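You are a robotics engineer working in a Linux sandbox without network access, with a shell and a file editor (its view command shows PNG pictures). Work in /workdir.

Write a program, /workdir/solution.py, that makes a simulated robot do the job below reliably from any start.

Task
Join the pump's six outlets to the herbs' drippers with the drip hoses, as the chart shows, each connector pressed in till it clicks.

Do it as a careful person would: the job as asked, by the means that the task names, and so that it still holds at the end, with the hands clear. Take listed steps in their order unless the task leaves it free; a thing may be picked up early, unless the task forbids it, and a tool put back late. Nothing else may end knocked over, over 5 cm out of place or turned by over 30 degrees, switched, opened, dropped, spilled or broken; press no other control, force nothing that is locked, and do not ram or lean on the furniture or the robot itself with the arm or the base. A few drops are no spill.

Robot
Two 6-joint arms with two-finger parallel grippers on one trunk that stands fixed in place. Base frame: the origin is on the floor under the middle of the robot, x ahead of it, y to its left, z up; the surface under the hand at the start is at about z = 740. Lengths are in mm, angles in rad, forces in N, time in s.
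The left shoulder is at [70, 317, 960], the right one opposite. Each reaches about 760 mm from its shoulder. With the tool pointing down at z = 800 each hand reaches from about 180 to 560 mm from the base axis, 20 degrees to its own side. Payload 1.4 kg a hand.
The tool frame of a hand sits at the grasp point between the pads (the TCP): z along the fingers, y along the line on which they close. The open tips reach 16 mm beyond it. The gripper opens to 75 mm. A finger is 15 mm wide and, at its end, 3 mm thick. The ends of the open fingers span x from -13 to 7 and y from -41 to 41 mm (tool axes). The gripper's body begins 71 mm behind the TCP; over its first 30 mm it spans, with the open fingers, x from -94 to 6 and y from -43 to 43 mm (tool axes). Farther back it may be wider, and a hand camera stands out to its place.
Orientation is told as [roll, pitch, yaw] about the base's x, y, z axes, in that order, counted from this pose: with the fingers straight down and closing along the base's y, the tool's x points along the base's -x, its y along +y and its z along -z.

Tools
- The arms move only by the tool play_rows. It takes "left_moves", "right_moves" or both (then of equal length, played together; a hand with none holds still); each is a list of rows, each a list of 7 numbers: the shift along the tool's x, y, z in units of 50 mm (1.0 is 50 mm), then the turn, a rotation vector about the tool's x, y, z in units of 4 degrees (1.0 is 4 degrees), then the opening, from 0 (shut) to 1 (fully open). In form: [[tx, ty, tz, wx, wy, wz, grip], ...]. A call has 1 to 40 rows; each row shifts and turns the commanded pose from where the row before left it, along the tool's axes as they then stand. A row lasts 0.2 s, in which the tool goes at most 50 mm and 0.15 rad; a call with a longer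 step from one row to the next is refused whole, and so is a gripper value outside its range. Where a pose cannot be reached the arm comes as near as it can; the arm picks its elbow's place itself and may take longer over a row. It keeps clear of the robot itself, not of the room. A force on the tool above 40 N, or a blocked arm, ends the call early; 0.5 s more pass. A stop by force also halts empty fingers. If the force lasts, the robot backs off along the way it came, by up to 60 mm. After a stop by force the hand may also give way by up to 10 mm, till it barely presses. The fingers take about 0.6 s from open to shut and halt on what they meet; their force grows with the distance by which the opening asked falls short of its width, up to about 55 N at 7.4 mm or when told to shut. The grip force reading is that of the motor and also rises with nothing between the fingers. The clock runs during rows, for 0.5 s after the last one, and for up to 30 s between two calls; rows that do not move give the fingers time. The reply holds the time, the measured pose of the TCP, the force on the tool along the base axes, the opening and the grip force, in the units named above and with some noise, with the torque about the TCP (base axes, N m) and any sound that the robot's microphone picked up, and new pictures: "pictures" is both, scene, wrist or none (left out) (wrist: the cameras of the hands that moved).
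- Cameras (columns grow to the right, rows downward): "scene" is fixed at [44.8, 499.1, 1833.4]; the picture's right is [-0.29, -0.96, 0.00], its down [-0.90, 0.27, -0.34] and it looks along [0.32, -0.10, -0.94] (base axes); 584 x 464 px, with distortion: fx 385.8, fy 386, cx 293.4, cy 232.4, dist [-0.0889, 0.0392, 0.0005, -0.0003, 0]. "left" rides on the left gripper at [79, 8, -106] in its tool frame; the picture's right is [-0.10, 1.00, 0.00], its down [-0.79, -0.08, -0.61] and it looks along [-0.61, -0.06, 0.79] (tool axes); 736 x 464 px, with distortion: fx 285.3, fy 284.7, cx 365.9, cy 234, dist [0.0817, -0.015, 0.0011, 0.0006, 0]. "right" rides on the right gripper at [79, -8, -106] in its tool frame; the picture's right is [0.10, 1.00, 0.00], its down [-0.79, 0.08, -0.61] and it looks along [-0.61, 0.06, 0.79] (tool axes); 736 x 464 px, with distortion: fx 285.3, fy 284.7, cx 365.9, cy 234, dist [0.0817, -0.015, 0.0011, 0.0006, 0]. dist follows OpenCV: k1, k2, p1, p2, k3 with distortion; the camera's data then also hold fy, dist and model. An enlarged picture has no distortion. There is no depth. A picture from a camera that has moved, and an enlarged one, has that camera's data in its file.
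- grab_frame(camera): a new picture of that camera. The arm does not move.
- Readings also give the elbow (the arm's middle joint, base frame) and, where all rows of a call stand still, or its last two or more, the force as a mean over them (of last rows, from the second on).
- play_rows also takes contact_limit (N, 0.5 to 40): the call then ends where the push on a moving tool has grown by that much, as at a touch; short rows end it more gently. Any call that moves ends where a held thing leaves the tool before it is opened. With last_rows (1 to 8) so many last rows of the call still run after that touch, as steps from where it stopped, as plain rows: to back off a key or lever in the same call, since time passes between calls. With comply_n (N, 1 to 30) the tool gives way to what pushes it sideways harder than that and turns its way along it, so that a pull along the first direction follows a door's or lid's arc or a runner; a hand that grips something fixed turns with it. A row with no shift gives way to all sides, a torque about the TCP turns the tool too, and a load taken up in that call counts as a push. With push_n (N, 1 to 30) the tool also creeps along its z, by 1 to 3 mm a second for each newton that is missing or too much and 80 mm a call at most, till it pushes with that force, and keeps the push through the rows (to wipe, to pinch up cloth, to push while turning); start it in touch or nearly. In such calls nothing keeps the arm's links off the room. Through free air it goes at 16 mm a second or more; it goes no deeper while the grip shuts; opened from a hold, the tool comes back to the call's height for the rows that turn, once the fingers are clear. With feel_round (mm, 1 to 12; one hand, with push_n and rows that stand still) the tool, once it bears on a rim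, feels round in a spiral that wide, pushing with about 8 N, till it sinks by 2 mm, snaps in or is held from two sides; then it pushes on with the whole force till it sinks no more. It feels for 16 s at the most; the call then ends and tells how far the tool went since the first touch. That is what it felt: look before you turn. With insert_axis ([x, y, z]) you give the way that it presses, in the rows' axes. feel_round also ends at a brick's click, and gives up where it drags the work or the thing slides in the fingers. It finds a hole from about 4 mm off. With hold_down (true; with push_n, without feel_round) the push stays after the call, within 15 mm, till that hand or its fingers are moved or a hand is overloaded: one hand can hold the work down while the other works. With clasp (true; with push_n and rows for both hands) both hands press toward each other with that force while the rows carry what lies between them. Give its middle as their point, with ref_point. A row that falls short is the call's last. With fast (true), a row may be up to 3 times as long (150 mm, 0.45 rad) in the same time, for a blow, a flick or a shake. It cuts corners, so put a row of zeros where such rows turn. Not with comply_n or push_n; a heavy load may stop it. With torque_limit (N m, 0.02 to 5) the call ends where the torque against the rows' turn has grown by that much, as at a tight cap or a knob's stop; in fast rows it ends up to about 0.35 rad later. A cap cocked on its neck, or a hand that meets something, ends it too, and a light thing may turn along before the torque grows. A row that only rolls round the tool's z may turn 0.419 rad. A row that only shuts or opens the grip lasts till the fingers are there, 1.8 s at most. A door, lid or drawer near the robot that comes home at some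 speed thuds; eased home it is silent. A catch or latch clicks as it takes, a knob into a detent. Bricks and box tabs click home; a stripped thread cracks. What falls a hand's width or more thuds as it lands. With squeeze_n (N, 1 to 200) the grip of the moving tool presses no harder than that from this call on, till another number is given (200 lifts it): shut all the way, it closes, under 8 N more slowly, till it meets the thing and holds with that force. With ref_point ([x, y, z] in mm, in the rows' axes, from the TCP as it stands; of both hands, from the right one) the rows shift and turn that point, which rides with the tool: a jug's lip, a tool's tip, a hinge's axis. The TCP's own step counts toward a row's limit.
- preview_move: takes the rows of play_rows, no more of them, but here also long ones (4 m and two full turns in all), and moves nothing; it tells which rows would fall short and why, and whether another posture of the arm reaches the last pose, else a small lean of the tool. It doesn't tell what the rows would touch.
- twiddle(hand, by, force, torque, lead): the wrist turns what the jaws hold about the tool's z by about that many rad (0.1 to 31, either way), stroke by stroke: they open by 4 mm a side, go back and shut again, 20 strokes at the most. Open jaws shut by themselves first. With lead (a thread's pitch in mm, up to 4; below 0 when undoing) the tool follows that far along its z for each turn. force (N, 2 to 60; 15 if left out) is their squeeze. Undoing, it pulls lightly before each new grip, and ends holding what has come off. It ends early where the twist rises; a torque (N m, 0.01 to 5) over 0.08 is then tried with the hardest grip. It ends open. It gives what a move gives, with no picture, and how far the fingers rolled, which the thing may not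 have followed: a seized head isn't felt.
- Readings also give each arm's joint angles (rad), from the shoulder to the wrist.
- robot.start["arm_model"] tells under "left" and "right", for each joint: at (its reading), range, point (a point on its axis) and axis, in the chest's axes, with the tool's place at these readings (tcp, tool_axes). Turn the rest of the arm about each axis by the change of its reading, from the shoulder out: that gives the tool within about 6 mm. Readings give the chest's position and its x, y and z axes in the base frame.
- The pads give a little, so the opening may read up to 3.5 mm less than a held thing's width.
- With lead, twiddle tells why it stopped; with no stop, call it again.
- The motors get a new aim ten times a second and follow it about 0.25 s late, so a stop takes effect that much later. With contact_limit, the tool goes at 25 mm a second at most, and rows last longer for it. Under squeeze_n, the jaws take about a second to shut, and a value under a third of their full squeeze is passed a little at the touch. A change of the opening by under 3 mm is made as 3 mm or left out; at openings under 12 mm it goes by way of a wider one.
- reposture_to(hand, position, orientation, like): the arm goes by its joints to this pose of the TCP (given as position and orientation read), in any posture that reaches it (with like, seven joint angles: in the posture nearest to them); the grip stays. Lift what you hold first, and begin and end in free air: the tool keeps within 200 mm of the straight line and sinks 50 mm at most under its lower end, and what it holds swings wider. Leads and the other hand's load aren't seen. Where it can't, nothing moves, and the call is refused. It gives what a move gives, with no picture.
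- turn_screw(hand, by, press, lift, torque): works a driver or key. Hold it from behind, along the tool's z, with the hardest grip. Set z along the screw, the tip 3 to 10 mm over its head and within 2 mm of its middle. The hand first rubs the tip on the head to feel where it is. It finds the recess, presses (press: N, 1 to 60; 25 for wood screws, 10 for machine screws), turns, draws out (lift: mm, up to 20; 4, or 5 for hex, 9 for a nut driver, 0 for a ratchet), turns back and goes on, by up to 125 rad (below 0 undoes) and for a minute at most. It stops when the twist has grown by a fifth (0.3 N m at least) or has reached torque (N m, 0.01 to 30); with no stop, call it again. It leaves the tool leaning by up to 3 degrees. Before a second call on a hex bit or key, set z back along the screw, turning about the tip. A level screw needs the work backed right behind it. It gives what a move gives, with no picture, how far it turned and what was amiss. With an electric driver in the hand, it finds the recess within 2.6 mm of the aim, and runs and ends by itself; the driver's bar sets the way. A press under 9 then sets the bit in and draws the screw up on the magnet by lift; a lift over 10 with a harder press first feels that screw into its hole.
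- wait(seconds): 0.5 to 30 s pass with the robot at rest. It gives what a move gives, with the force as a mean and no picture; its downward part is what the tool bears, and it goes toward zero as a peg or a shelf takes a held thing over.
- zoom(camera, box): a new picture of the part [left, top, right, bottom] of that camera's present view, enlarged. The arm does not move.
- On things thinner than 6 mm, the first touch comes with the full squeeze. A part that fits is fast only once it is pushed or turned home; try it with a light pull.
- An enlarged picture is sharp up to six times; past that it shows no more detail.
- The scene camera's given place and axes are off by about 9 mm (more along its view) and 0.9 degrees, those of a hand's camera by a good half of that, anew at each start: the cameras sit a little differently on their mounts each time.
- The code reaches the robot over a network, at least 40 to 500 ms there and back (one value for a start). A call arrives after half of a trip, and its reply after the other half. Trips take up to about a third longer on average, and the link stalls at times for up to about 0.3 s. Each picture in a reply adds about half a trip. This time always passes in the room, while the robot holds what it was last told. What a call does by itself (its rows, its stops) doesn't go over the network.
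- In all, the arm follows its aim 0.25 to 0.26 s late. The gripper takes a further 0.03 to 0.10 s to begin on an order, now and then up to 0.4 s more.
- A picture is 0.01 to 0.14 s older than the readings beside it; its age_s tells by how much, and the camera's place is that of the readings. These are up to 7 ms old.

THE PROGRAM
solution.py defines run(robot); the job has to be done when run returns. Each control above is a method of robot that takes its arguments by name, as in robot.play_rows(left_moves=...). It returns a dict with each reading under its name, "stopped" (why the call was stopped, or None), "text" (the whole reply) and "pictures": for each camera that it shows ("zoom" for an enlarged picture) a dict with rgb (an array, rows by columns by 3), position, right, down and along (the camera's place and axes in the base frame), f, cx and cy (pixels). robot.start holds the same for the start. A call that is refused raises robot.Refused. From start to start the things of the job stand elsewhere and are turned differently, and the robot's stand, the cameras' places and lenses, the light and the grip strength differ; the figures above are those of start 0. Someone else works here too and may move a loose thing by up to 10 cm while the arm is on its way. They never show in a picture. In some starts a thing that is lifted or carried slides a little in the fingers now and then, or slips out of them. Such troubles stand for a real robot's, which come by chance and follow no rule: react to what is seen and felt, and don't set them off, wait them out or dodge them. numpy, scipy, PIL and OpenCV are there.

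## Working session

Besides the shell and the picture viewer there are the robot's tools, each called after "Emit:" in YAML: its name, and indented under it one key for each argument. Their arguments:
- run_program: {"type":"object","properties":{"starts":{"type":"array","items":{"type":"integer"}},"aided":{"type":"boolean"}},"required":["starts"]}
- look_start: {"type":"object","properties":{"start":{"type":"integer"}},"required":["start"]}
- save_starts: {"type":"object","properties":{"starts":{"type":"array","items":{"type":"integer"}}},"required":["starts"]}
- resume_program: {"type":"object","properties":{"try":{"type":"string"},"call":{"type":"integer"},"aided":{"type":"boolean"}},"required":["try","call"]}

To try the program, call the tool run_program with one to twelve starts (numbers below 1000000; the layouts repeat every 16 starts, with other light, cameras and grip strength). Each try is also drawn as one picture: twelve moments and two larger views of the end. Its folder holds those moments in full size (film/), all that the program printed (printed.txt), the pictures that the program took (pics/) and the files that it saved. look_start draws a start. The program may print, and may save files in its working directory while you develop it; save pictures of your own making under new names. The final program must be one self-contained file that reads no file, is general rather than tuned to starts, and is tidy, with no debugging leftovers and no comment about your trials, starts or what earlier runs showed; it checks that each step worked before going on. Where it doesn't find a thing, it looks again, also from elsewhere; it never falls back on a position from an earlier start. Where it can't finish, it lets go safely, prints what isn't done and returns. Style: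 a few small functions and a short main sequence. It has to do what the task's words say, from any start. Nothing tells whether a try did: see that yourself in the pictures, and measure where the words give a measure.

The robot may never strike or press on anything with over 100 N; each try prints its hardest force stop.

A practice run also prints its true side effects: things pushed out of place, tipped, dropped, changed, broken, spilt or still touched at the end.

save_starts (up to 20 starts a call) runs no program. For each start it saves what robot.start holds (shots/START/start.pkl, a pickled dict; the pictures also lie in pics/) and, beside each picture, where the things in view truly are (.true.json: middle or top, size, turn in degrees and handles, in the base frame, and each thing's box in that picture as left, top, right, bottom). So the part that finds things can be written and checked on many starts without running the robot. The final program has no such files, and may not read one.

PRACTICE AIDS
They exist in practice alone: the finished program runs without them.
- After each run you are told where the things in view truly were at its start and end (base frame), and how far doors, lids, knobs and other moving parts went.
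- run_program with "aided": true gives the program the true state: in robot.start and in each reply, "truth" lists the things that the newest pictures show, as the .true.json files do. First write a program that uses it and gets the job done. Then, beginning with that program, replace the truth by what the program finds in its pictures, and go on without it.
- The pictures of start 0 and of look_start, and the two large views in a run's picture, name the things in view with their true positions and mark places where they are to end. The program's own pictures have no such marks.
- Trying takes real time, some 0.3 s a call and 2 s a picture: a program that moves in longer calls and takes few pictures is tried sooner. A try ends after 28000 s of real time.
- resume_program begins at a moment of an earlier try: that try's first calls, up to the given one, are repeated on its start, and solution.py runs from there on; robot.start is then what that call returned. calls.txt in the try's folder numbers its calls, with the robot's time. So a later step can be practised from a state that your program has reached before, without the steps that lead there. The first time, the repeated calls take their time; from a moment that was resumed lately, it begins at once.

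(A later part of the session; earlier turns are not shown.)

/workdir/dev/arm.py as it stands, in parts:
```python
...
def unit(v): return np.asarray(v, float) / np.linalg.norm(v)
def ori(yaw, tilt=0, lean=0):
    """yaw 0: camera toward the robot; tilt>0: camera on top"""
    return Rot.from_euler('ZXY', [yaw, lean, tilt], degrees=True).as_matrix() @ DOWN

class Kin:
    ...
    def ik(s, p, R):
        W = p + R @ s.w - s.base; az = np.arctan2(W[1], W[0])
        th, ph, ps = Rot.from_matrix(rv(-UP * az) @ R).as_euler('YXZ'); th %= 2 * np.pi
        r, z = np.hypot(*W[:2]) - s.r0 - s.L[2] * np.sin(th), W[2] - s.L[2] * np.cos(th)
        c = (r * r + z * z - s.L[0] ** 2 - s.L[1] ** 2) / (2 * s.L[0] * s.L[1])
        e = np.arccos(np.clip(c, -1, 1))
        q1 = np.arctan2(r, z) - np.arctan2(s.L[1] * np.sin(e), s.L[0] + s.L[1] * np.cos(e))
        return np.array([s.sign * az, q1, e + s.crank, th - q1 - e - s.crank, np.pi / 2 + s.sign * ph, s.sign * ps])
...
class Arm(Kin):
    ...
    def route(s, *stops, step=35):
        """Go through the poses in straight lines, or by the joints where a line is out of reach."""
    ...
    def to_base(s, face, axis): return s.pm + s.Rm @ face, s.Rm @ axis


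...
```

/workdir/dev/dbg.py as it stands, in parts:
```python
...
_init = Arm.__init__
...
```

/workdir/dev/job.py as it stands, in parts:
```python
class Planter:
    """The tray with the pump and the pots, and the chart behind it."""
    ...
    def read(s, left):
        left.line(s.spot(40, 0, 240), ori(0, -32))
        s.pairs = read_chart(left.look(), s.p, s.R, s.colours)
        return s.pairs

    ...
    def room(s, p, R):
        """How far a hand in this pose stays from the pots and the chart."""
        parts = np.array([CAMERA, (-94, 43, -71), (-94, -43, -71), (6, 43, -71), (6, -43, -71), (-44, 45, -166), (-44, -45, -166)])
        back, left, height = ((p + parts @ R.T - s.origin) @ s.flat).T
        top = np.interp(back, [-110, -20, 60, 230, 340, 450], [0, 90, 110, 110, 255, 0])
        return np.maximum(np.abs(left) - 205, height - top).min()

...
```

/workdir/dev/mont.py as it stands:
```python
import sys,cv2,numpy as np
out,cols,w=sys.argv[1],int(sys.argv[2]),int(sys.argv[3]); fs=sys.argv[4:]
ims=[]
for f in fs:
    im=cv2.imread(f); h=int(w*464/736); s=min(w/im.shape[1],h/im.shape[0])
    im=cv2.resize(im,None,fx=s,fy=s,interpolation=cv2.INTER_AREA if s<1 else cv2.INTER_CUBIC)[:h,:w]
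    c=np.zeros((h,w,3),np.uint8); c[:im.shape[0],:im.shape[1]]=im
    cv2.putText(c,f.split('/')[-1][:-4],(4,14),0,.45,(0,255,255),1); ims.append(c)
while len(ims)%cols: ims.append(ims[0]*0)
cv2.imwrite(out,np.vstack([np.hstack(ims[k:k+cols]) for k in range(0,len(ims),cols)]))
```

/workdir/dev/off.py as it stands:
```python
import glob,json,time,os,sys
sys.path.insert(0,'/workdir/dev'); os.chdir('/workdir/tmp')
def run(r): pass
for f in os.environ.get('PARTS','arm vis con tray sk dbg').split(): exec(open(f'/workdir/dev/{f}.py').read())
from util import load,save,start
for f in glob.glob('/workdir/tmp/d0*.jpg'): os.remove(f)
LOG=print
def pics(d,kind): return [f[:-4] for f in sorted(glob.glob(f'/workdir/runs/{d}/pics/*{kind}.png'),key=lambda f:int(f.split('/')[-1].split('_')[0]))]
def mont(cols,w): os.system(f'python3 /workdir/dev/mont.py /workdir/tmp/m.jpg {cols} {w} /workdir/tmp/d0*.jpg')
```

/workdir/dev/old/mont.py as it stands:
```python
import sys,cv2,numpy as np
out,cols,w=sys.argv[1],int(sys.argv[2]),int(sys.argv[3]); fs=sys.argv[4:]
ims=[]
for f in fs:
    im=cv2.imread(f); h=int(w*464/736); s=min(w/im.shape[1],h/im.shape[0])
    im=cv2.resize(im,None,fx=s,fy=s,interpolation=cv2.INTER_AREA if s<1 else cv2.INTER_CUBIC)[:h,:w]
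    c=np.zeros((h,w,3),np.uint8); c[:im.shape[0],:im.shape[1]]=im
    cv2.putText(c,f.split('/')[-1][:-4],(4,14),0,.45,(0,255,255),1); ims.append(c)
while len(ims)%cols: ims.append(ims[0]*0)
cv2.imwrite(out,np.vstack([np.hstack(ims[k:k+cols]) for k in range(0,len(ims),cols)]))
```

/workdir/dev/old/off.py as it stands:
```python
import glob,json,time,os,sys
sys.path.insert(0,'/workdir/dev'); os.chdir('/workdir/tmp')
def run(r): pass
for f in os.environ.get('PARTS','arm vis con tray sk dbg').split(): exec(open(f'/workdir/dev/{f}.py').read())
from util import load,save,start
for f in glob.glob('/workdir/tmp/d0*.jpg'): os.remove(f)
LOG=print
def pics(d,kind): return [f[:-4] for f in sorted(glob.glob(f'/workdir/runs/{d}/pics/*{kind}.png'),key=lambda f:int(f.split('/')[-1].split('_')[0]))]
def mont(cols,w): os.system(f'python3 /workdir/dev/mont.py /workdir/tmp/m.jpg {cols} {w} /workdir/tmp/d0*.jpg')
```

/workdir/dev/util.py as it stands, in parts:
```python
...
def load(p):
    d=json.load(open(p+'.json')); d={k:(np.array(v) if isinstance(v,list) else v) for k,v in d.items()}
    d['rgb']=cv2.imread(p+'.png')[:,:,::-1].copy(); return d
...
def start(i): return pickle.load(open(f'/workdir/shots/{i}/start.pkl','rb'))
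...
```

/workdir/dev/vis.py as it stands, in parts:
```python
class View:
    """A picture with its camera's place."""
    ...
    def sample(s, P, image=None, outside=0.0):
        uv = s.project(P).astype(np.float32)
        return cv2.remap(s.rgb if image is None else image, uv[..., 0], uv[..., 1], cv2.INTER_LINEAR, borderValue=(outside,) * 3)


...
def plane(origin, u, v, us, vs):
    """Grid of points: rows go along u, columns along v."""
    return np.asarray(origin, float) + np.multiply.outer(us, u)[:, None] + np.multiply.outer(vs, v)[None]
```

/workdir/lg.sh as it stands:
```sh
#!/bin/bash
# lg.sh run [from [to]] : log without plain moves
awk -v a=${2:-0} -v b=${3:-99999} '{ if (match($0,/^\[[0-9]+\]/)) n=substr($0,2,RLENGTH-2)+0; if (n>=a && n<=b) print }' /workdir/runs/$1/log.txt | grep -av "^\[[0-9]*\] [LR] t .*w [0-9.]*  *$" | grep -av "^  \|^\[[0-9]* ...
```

```bash
cd /workdir; ./lg.sh 027_start6 | grep -a "poke\|TROUBLE\|JOINED\|meeting\|best\|socket" | cut -c1-200
```

```text
[58] best (([374.13, 57.43, 742.81]), ([-0.96, -0.27, 0.02]), -32) 0.3
[70] meeting (65, 40, 170) 0.18
[105] meeting (100, 30, 190) 0.018196059419252942
[109] socket [336.72 552.5 819.39] [-0.09 -0.87 0.03] 0.9120467298552725
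[111] socket [336.63 551.63 819.42] [ 1. -0.5 0.05] 0.8548689002787682
[118] poke from [ 0.04 -0.03 0.39] [-0.8 -1. 0.1]
[129] poke to [ -0.87 -2.03 -15.53] [-1.4 -1.1 25.3] snap
[130] poke rest [ 1.36 0.5 -11.81] [2.3 2.5 3.8]
[155] socket [259.14 449.9 791.35] [ 0.09 0.27 -0.01] 0.9510331119564991
[157] socket [259.23 450.17 791.34] [0.89 0.12 0.01] 0.9312064495767896
[161] poke from [ 0.12 -0.17 1.28] [-0.1 -0.1 -1.3]
[164] poke to [-0.61 -1.61 -3.72] [-2.2 -0.3 11.7] 
[165] poke rest [-0.05 0.29 0.79] [ 1.6 2.6 -1.2]
[166] poke missed [-0.1 -0.34 1.24] [-1.15 0.18 0. ] 0.9861534610227719
[170] poke from [ 0.15 -0.12 1.27] [-1.1 -1.2 0.4]
[174] poke to [-0.75 -0.76 -4.34] [-2.8 -2.2 15.7] 
[175] poke rest [ 1.05 0.47 -1.02] [ 0. 0.5 -0.3]
[176] poke missed [ 0.49 0.45 -0.88] [0.17 0.18 0. ] 0.9907780069816342
[181] poke from [-0.39 0.31 1.12] [ 0.1 0.4 -0.8]
[184] poke to [-1.4 -1.42 -3.49] [-2.6 -0.7 12. ] 
[185] poke rest [-1.03 -0.65 -0.39] [ 0.2 1.4 -0.6]
[186] poke missed [-1.21 -1.01 0.15] [1.36 1.02 0. ] 0.9909540059129509
[193] poke from [-0.19 -0.38 1.44] [-0.6 -0.4 0.1]
[201] poke to [ 1.13 -0.68 -13.75] [ 0.8 1.7 16.6] snap
[202] poke rest [ 1.92 1.04 -12.24] [ 0.1 0.3 -7.3]
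[209] JOINED 1 6
[212] best (([468.88, -35.42, 749.4 ]), ([-1. , -0.06, -0.06]), -32) 0.3
[224] meeting (65, 40, 170) 0.18
[261] meeting (105, 40, 210) 0.13999999999999999
[265] socket [332.1 486.92 818.87] [ 0.29 -0.29 0.02] 0.9183618720779841
[267] socket [332.39 486.63 818.88] [ 1.59 -0.72 0.06] 0.8562643778827572
[271] poke from [-0.11 0.06 1.25] [-0.9 -0.4 0.3]
[276] poke to [-1.44 -0.62 -4.37] [-0.4 1.7 16.1] 
[277] poke rest [ 0.74 -0.38 -2.06] [-2.2 -1.8 -0.2]
[278] poke missed [ 0.57 -0.72 -1.66] [0.79 0.16 0. ] 0.8829082402588332
[283] poke from [-0.24 0.3 0.56] [-0.7 -0.4 -0.6]
[296] poke to [ -3.93 -3.9 -17.29] [-2. 0.8 37.7] 
[297] poke rest [ 0.63 0.6 -9.8 ] [-0.7 -0.6 0.3]
[304] poke to [ 0.02 -0.9 -13.04] [-0.7 -0.1 14. ] snap
[305] poke rest [ 0.61 -0.14 -11.94] [0.3 1.4 1.6]
[329] socket [262.37 489.35 792.48] [ 0.2 -0.13 0.01] 0.9480142076340942
[331] socket [262.57 489.23 792.49] [ 1.04 -0.18 0.03] 0.9075790368198219
[338] poke from [ 0.19 -0.19 1.26] [ 0.9 -0.7 -0.1]
[346] poke to [ -0.54 -0.01 -12.75] [ 0.4 -0.4 21.3] snap
[347] poke rest [ -1.54 1.17 -10.25] [ 3.2 1.6 -10.4]
[354] JOINED 0 7
```

```bash
cd /workdir; sed -n 115,132p runs/027_start9/calls.txt | cut -c1-150; python3 dev/mont.py tmp/m.jpg 3 600 runs/027_start9/pics/{147,149,152,155,157,159,160}_zoom.png; python3 - <<'E'
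import pickle,numpy as np
np.set_printoptions(precision=1,suppress=True)
for s in (3,6,9,10):
    d=pickle.load(open(f'/workdir/runs/027_start{s}/state.pkl','rb'))['planter']
    print(s,d['origin'],d['bench'],np.degrees(np.arctan2(d['flat'][1,0],d['flat'][0,0])))
E
```

```text
115 213.1 s play_rows
116 215.1 s play_rows
117 215.6 s zoom
118 218.5 s play_rows
119 219.0 s zoom
120 221.4 s play_rows
121 223.5 s play_rows
122 224.0 s zoom
123 225.9 s play_rows
124 226.4 s zoom
125 228.3 s play_rows
126 228.8 s zoom
127 230.6 s play_rows
128 231.2 s zoom
129 232.1 s zoom
130 233.7 s play_rows
131 235.6 s play_rows
132 238.7 s play_rows
3 [346.9 287.4 740. ] [ 370.  -110.5  740. ] 3.024081267320872
6 [248.9 388.6 740. ] [330.  -12.3 740. ] -2.455141014262543
9 [257.3 391.2 740. ] [330.   -6.4 740. ] 3.2099140671820874
10 [318.1 288.5 740. ] [ 336.9 -112.2  740. ] -1.6026206154520228
```

View /workdir/tmp/m.jpg

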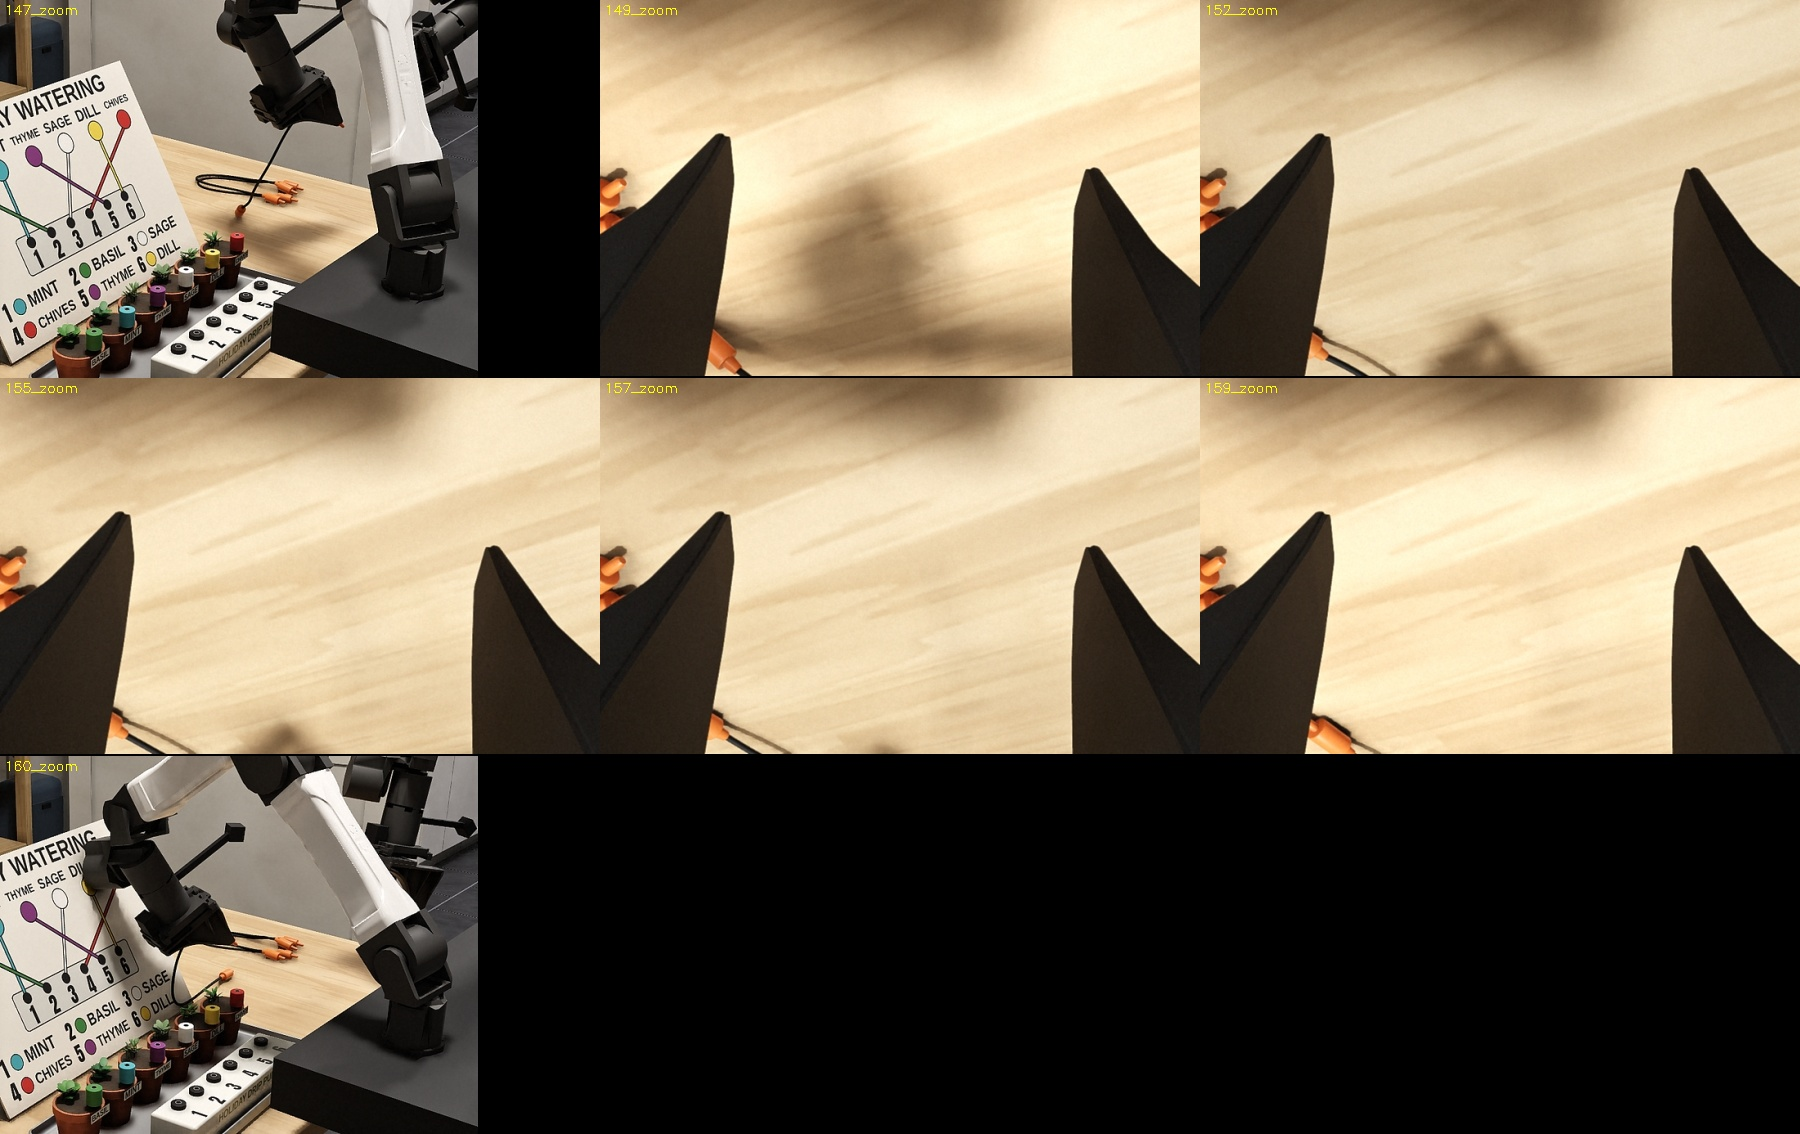

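```bash
cd /workdir
grep -ah "out of reach" runs/02[567]*/log.txt | cut -c1-420 | head -6; echo; grep -ah "seen\|meeting" runs/02[4567]*/log.txt | sed 's/array//g; s/np.float64//g; s/  */ /g' | cut -c1-130 | head -70
```

```text
[210] R t 376.7 23 cmd [ 310.1 -340.3 1040. ] err [116.3 395.9 -95.9] [ -6.3  -5.  123.8] F [ 0.7  0.6 -2.2] w 26.0  ['right hand out of reach, approached as far as the arm can: row 4 (row 4: joint 4 at its end (1 is at the shoulder); short by 26.0 mm and 0.0 rad)']

[96] meeting (60, 50, 170) 0.16
[121] seen (([329.94, -65.31, 751.41]), ([-0.29, -0.95, -0.11])) 0.8125 0.0
[50] meeting (70, 50, 150) 0.12843063728737292
[73] seen (([ 493.96, -151.57, 761.83]), ([-1. , -0.06, -0.06])) 0.0 0.00042670683
[73] seen (([417.66, -79.37, 755.69]), ([-0.01, -0.99, -0.14])) 1.4742810854597004 0.0
[73] seen (([471.84, 7.05, 760.39]), ([-0.84, -0.53, -0.07])) 0.0 0.0
[73] seen (([450.51, 39.84, 759.22]), ([-0.83, -0.56, -0.06])) 0.26387771520514886 0.65800625
[90] meeting (100, 40, 210) 0.10517718303158949
[72] meeting (70, 40, 170) 0.18
[93] seen (([227.4 , -69.29, 747.21]), ([-0.98, -0.2 , 0.02])) 0.0 0.532618
[93] seen (([217.97, -30.01, 747.19]), ([-0.98, -0.19, 0.02])) 0.0 0.80910677
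[93] seen (([358.43, -9.01, 740.67]), ([-0.03, -1. , -0.08])) 0.9858356940509915 0.0020739208
[110] meeting (100, 30, 190) 0.030362729794065613
 raise Trouble('the pump is not to be seen')
<run_path>.Trouble: the pump is not to be seen
 raise Trouble('the pump is not to be seen')
<run_path>.Trouble: the pump is not to be seen
 raise Trouble('the pump is not to be seen')
<run_path>.Trouble: the pump is not to be seen
 raise Trouble('the pump is not to be seen')
<run_path>.Trouble: the pump is not to be seen
[97] meeting (60, 50, 170) 0.16
[119] seen (([338.48, -66.88, 753.8 ]), ([-0.21, -0.97, -0.13])) 1.1410902427851581 0.0
[134] meeting (100, 40, 210) 0.12775229877836455
[52] meeting (70, 50, 150) 0.12902482645246116
[72] seen (([ 493.79, -151.81, 761.79]), ([-1. , -0.06, -0.06])) 0.0 0.00070281123
[72] seen (([418.99, -79.35, 755.83]), ([-0.02, -0.99, -0.12])) 1.4520098441345366 0.0
[72] seen (([472.12, 7.41, 760.13]), ([-0.84, -0.53, -0.07])) 0.0 0.008185868
[72] seen (([451.26, 41.49, 758.38]), ([-0.83, -0.55, -0.07])) 0.32086450540315875 0.66482335
[74] seen (([ 494.24, -151.48, 761.32]), ([-1. , -0.06, -0.06])) 0.0 0.00055220886
[74] seen (([418.86, -80.84, 756.65]), ([-0.03, -0.99, -0.16])) 0.020618556701030927 0.0
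[74] seen (([472.69, 8.2 , 759.58]), ([-0.84, -0.53, -0.07])) 0.0006451612903225806 0.010323324
[74] seen (([451.28, 41.24, 758.46]), ([-0.83, -0.55, -0.06])) 0.052587646076794656 0.28545353
[76] seen (([ 494.01, -151.54, 761.5 ]), ([-1. , -0.06, -0.06])) 0.0 0.0005757405
[76] seen (([417.53, -79.24, 755.33]), ([ 0.01, -0.99, -0.11])) 0.4533984533984534 0.0
[76] seen (([473.15, 9.42, 758.92]), ([-0.85, -0.53, -0.08])) 0.0 0.011044961
[76] seen (([451.42, 41.55, 758.33]), ([-0.83, -0.56, -0.06])) 0.0750625521267723 0.23965941
[91] meeting (100, 40, 210) 0.11246637007435531
[69] meeting (70, 40, 170) 0.18
[90] seen (([227.26, -69.97, 746.78]), ([-0.98, -0.21, -0.01])) 0.0 0.4002008
[90] seen (([217.55, -30.81, 746.79]), ([-0.98, -0.17, 0. ])) 0.0006788866259334691 0.6662996
[90] seen (([336.71, -17.91, 738.3 ]), ([-0.14, -0.99, -0. ])) 1.206143896523848 0.0131079005
[105] meeting (100, 30, 190) 0.026770019308065985
[103] meeting (65, 40, 170) 0.18
[122] seen (([379.46, 39.47, 761.13]), ([ 0.28, -0.96, 0.01])) 1.1767508337303478 0.0067245546
[160] meeting (65, 40, 170) 0.18
[178] seen (([429.07, 3.89, 760.17]), ([-0.65, -0.75, -0.1 ])) 1.2794561933534743 0.0
[193] meeting (100, 30, 190) 0.022249172256245665
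[114] meeting (60, 50, 170) 0.16
[135] seen (([343.9 , -71.55, 750.11]), ([-0.2 , -0.98, -0.05])) 1.4087038789025543 0.0
[153] meeting (105, 40, 210) 0.13999999999999999
[234] meeting (60, 50, 170) 0.16
[255] seen (([410.37, -95.73, 747.25]), ([-0.49, -0.87, -0.08])) 1.0753424657534247 0.24221809
[257] seen (([422.29, -65.88, 748.45]), ([-0.51, -0.86, -0.11])) 1.2930839002267573 0.0
[273] meeting (100, 40, 170) 0.18
[55] meeting (70, 50, 150) 0.12499470403241557
[78] seen (([ 494.25, -151.36, 761.45]), ([-1. , -0.06, -0.06])) 0.0 0.00047690762
[78] seen (([417.82, -78.95, 755.88]), ([-0.01, -0.99, -0.14])) 1.4567951318458419 0.0
[78] seen (([472.39, 7.76, 759.96]), ([-0.84, -0.53, -0.07])) 0.0 0.0091891
[78] seen (([450.99, 40.48, 758.85]), ([-0.83, -0.55, -0.07])) 0.25978915662650603 0.6650634
[94] meeting (100, 40, 210) 0.10046388601228304
[70] meeting (65, 40, 170) 0.18
[88] seen (([227.18, -70.02, 744.81]), ([-0.98, -0.19, 0.01])) 0.00017346053772766696 0.73544174
[88] seen (([217.78, -31.98, 746.04]), ([-0.98, -0.2 , 0.02])) 0.0 0.2982163
[88] seen (([350.78, -2.44, 740.35]), ([-0.11, -0.99, -0.04])) 0.9451546391752578 0.0077168047
[105] meeting (100, 30, 190) 0.018196059419252942
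[224] meeting (65, 40, 170) 0.18
[243] seen (([226.98, -69.11, 744.05]), ([-0.98, -0.19, -0. ])) 0.0 0.8196787
[243] seen (([217.62, -32.09, 746.6 ]), ([-0.98, -0.2 , 0.01])) 0.0 0.3207643
[243] seen (([381.07, 11.31, 735.38]), ([ 0., -1., 0.])) 0.9306436990027198 0.2745623
```

```bash
cd /workdir; cat > dev/t14.py <<'E'
import os; os.environ['PARTS']='arm vis con tray sk job dbg'
exec(open('/workdir/dev/off.py').read())
import pickle
def setup(s,run='027'):
    st=pickle.load(open(f'/workdir/shots/{s%16}/start.pkl','rb'))
    class Rb: start=st
    hs=[]
    for n in('left','right'):
        a=Arm.__new__(Arm); _init(a,Rb,n); hs.append(a)
    d=pickle.load(open(f'/workdir/runs/{run}_start{s}/state.pkl','rb'))
    pl=Planter.__new__(Planter); pl.__dict__=d['planter']
    for h in hs: h.offset,h.tint=d[h.name]
    return hs[0],hs[1],pl
if __name__=='__main__':
    L,R,pl=setup(9)
    print(L.L,L.w,L.r0,L.base,L.lo,L.hi,L.crank)
    for p in ([407.6,129.5,856.5],[418.6,151.9,864]):
        p=np.array(p);Ro=ori(64,35); W=p+Ro@L.w
        print(pl.room(p,Ro),(W-pl.origin)@pl.flat,np.degrees(L.ik(p,Ro)))
E
python3 dev/t14.py
```

```text
[np.float64(263.95670099468975), np.float64(252.25528735786693), np.float64(73.94928407348877)] [ -43.97   -0.03 -166.38] 19.962464777677145 [ 60.1 299.7 960. ] [-2.58 -1.54  0.03 -1.54  0.03 -2.06] [3.02 2.06 3.05 1.54 3.11 2.06] 0.24021327378111845
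10.207461145376996 [ 199.6  -155.03  227.57] [ 7.32 42.86 87.71 62.07 57.09 67.58]
1.5768523297122954 [ 211.83 -133.28  235.07] [ 4.08 44.51 83.   67.13 57.85 63.84]
```

```bash
cd /workdir
grep -ah "as far as" runs/0*/log.txt runs/0*/printed.txt | sed 's/.*\(left\|right\) hand/hand/' | sed 's/[0-9.]\+/N/g' | cut -c1-150 | sort | uniq -c | sort -rn | head -6
cat > dev/t15.py <<'E'
__name__='x'
exec(open('/workdir/dev/t14.py').read())
import re
def callpics(d):
    calls=[int(l.split()[0]) for l in open(f'/workdir/runs/{d}/calls.txt') if l.split()[-1] in('zoom',)]
    return dict(zip(calls,pics(d,'zoom')))
def handview(h,f):
    v=View(load(f)); h.Rm=v.R@h.lens.R.T; h.pm=v.pos-h.Rm@h.lens.pos
    return View(load(f),h.Rm@h.offset,h.tint)
def nums(s): return [float(x) for x in re.findall(r'-?\d+\.\d*(?:e-?\d+)?',s)]
if len(sys.argv)>1:
  for s in (3,6,10):
    L,R,pl=setup(s); d=f'027_start{s}'; cp=callpics(d); lines=open(f'/workdir/runs/{d}/log.txt',errors='ignore').read().split('\n'); out=[]
    for i,l in enumerate(lines):
        m=re.match(r'\[(\d+)\] (held|poke rest)',l)
        if not m: continue
        n=int(m[1])
        if m[2]=='held':
            x=nums(l)
            if len(x)<7: continue
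            held=np.array(x[:3]),unit(x[3:6]); kind='miss' if 'missed' in lines[i+1] else 'hov'
        else:
            if nums(l)[2]>-5 or n+1 not in cp: continue
            n+=1; kind='IN'
        v=handview(L,cp[n]); f,a=L.to_base(*held); w=unit(np.cross(a,np.cross(v.pos-f,a)))
        o=v.sample(plane(f+2.2*w,a,np.cross(a,w),np.arange(5,13,1.),np.linspace(-1,1,5)),v.orange).mean(1)
        print(s,n,kind,o.round(1))
E
python3 dev/t15.py 1
```

```text
      8 hand out of reach, approached as far as the arm can: row N (row N: the arm would meet the robot's body; short by N mm and N rad)"]
      5 hand out of reach, approached as far as the arm can: row N (row N: joint N at its end (N is at the shoulder); short by N mm and N rad)']
      1 hand out of reach, approached as far as the arm can: row N (row N: the arm would meet the other arm; short by N mm and N rad)']
3 98 hov [1.1 1.  1.1 1.  0.9 0.3 0.2 0.1]
3 100 hov [1.1 1.1 1.1 1.1 1.1 0.8 0.  0. ]
3 110 miss [1.1 1.1 1.1 1.1 1.1 1.  0.  0. ]
6 109 hov [1.1 1.1 1.1 1.1 1.  0.1 0.  0. ]
6 111 hov [1.1 1.1 1.1 1.1 1.1 1.  0.  0. ]
6 155 hov [1.  1.  1.  1.  1.  1.  0.8 0. ]
6 157 hov [1.  1.  1.  1.  1.  1.  1.  0.4]
6 166 miss [1.  1.  1.  1.  1.  1.  0.9 0.2]
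6 176 miss [1. 1. 1. 1. 1. 1. 1. 0.]
6 186 miss [1.  1.  1.  1.  1.  1.  1.  0.2]
6 265 hov [1.1 1.1 1.1 1.1 1.  0.8 0.7 0.3]
6 267 hov [1.1 1.1 1.1 1.1 1.  0.6 0.  0. ]
6 278 miss [1.  1.  1.  1.  1.  0.9 0.3 0. ]
6 298 IN [0. 0. 0. 0. 0. 0. 0. 0.]
6 329 hov [1.  1.  1.  1.  1.1 1.  0.9 0.5]
6 331 hov [1.  1.  1.  1.  1.1 1.  0.4 0. ]
10 157 hov [1.1 1.1 1.1 1.1 1.1 1.1 0.8 0.2]
10 159 hov [1.1 1.1 1.1 1.1 1.1 1.1 0.7 0. ]
10 195 hov [1.1 1.  1.  1.  1.1 1.  0.8 0.1]
10 197 hov [1.1 1.1 1.1 1.1 1.1 1.  0.4 0. ]
10 277 hov [1.1 1.1 1.1 1.1 1.1 1.1 0.7 0.2]
10 279 hov [1.1 1.1 1.1 1.1 1.1 1.1 0.5 0. ]
10 319 hov [1.1 1.1 1.1 1.1 1.1 1.  0.6 0.6]
10 321 hov [1.1 1.1 1.1 1.1 1.1 1.1 0.9 0. ]
10 329 miss [1.1 1.1 1.1 1.1 1.1 1.1 1.  0.1]
10 340 miss [1.1 1.1 1.1 1.1 1.1 1.1 0.3 0. ]
10 347 miss [1.1 1.1 1.1 1.1 1.1 1.1 0.4 0. ]
10 357 miss [1.1 1.1 1.1 1.1 1.1 1.1 0.  0. ]
10 368 miss [1.1 1.1 1.1 1.1 1.1 1.1 0.3 0. ]
10 379 miss [1.1 1.1 1.1 1.1 1.1 1.1 0.5 0. ]
10 392 miss [1.1 1.1 1.1 1.1 1.1 1.1 0.6 0.1]
10 406 miss [1.1 1.1 1.1 1.1 1.1 1.1 0.4 0. ]
10 418 miss [1.1 1.1 1.1 1.1 1.1 1.1 1.  0. ]
10 429 miss [1.1 1.1 1.1 1.1 1.1 1.1 0.3 0. ]
```

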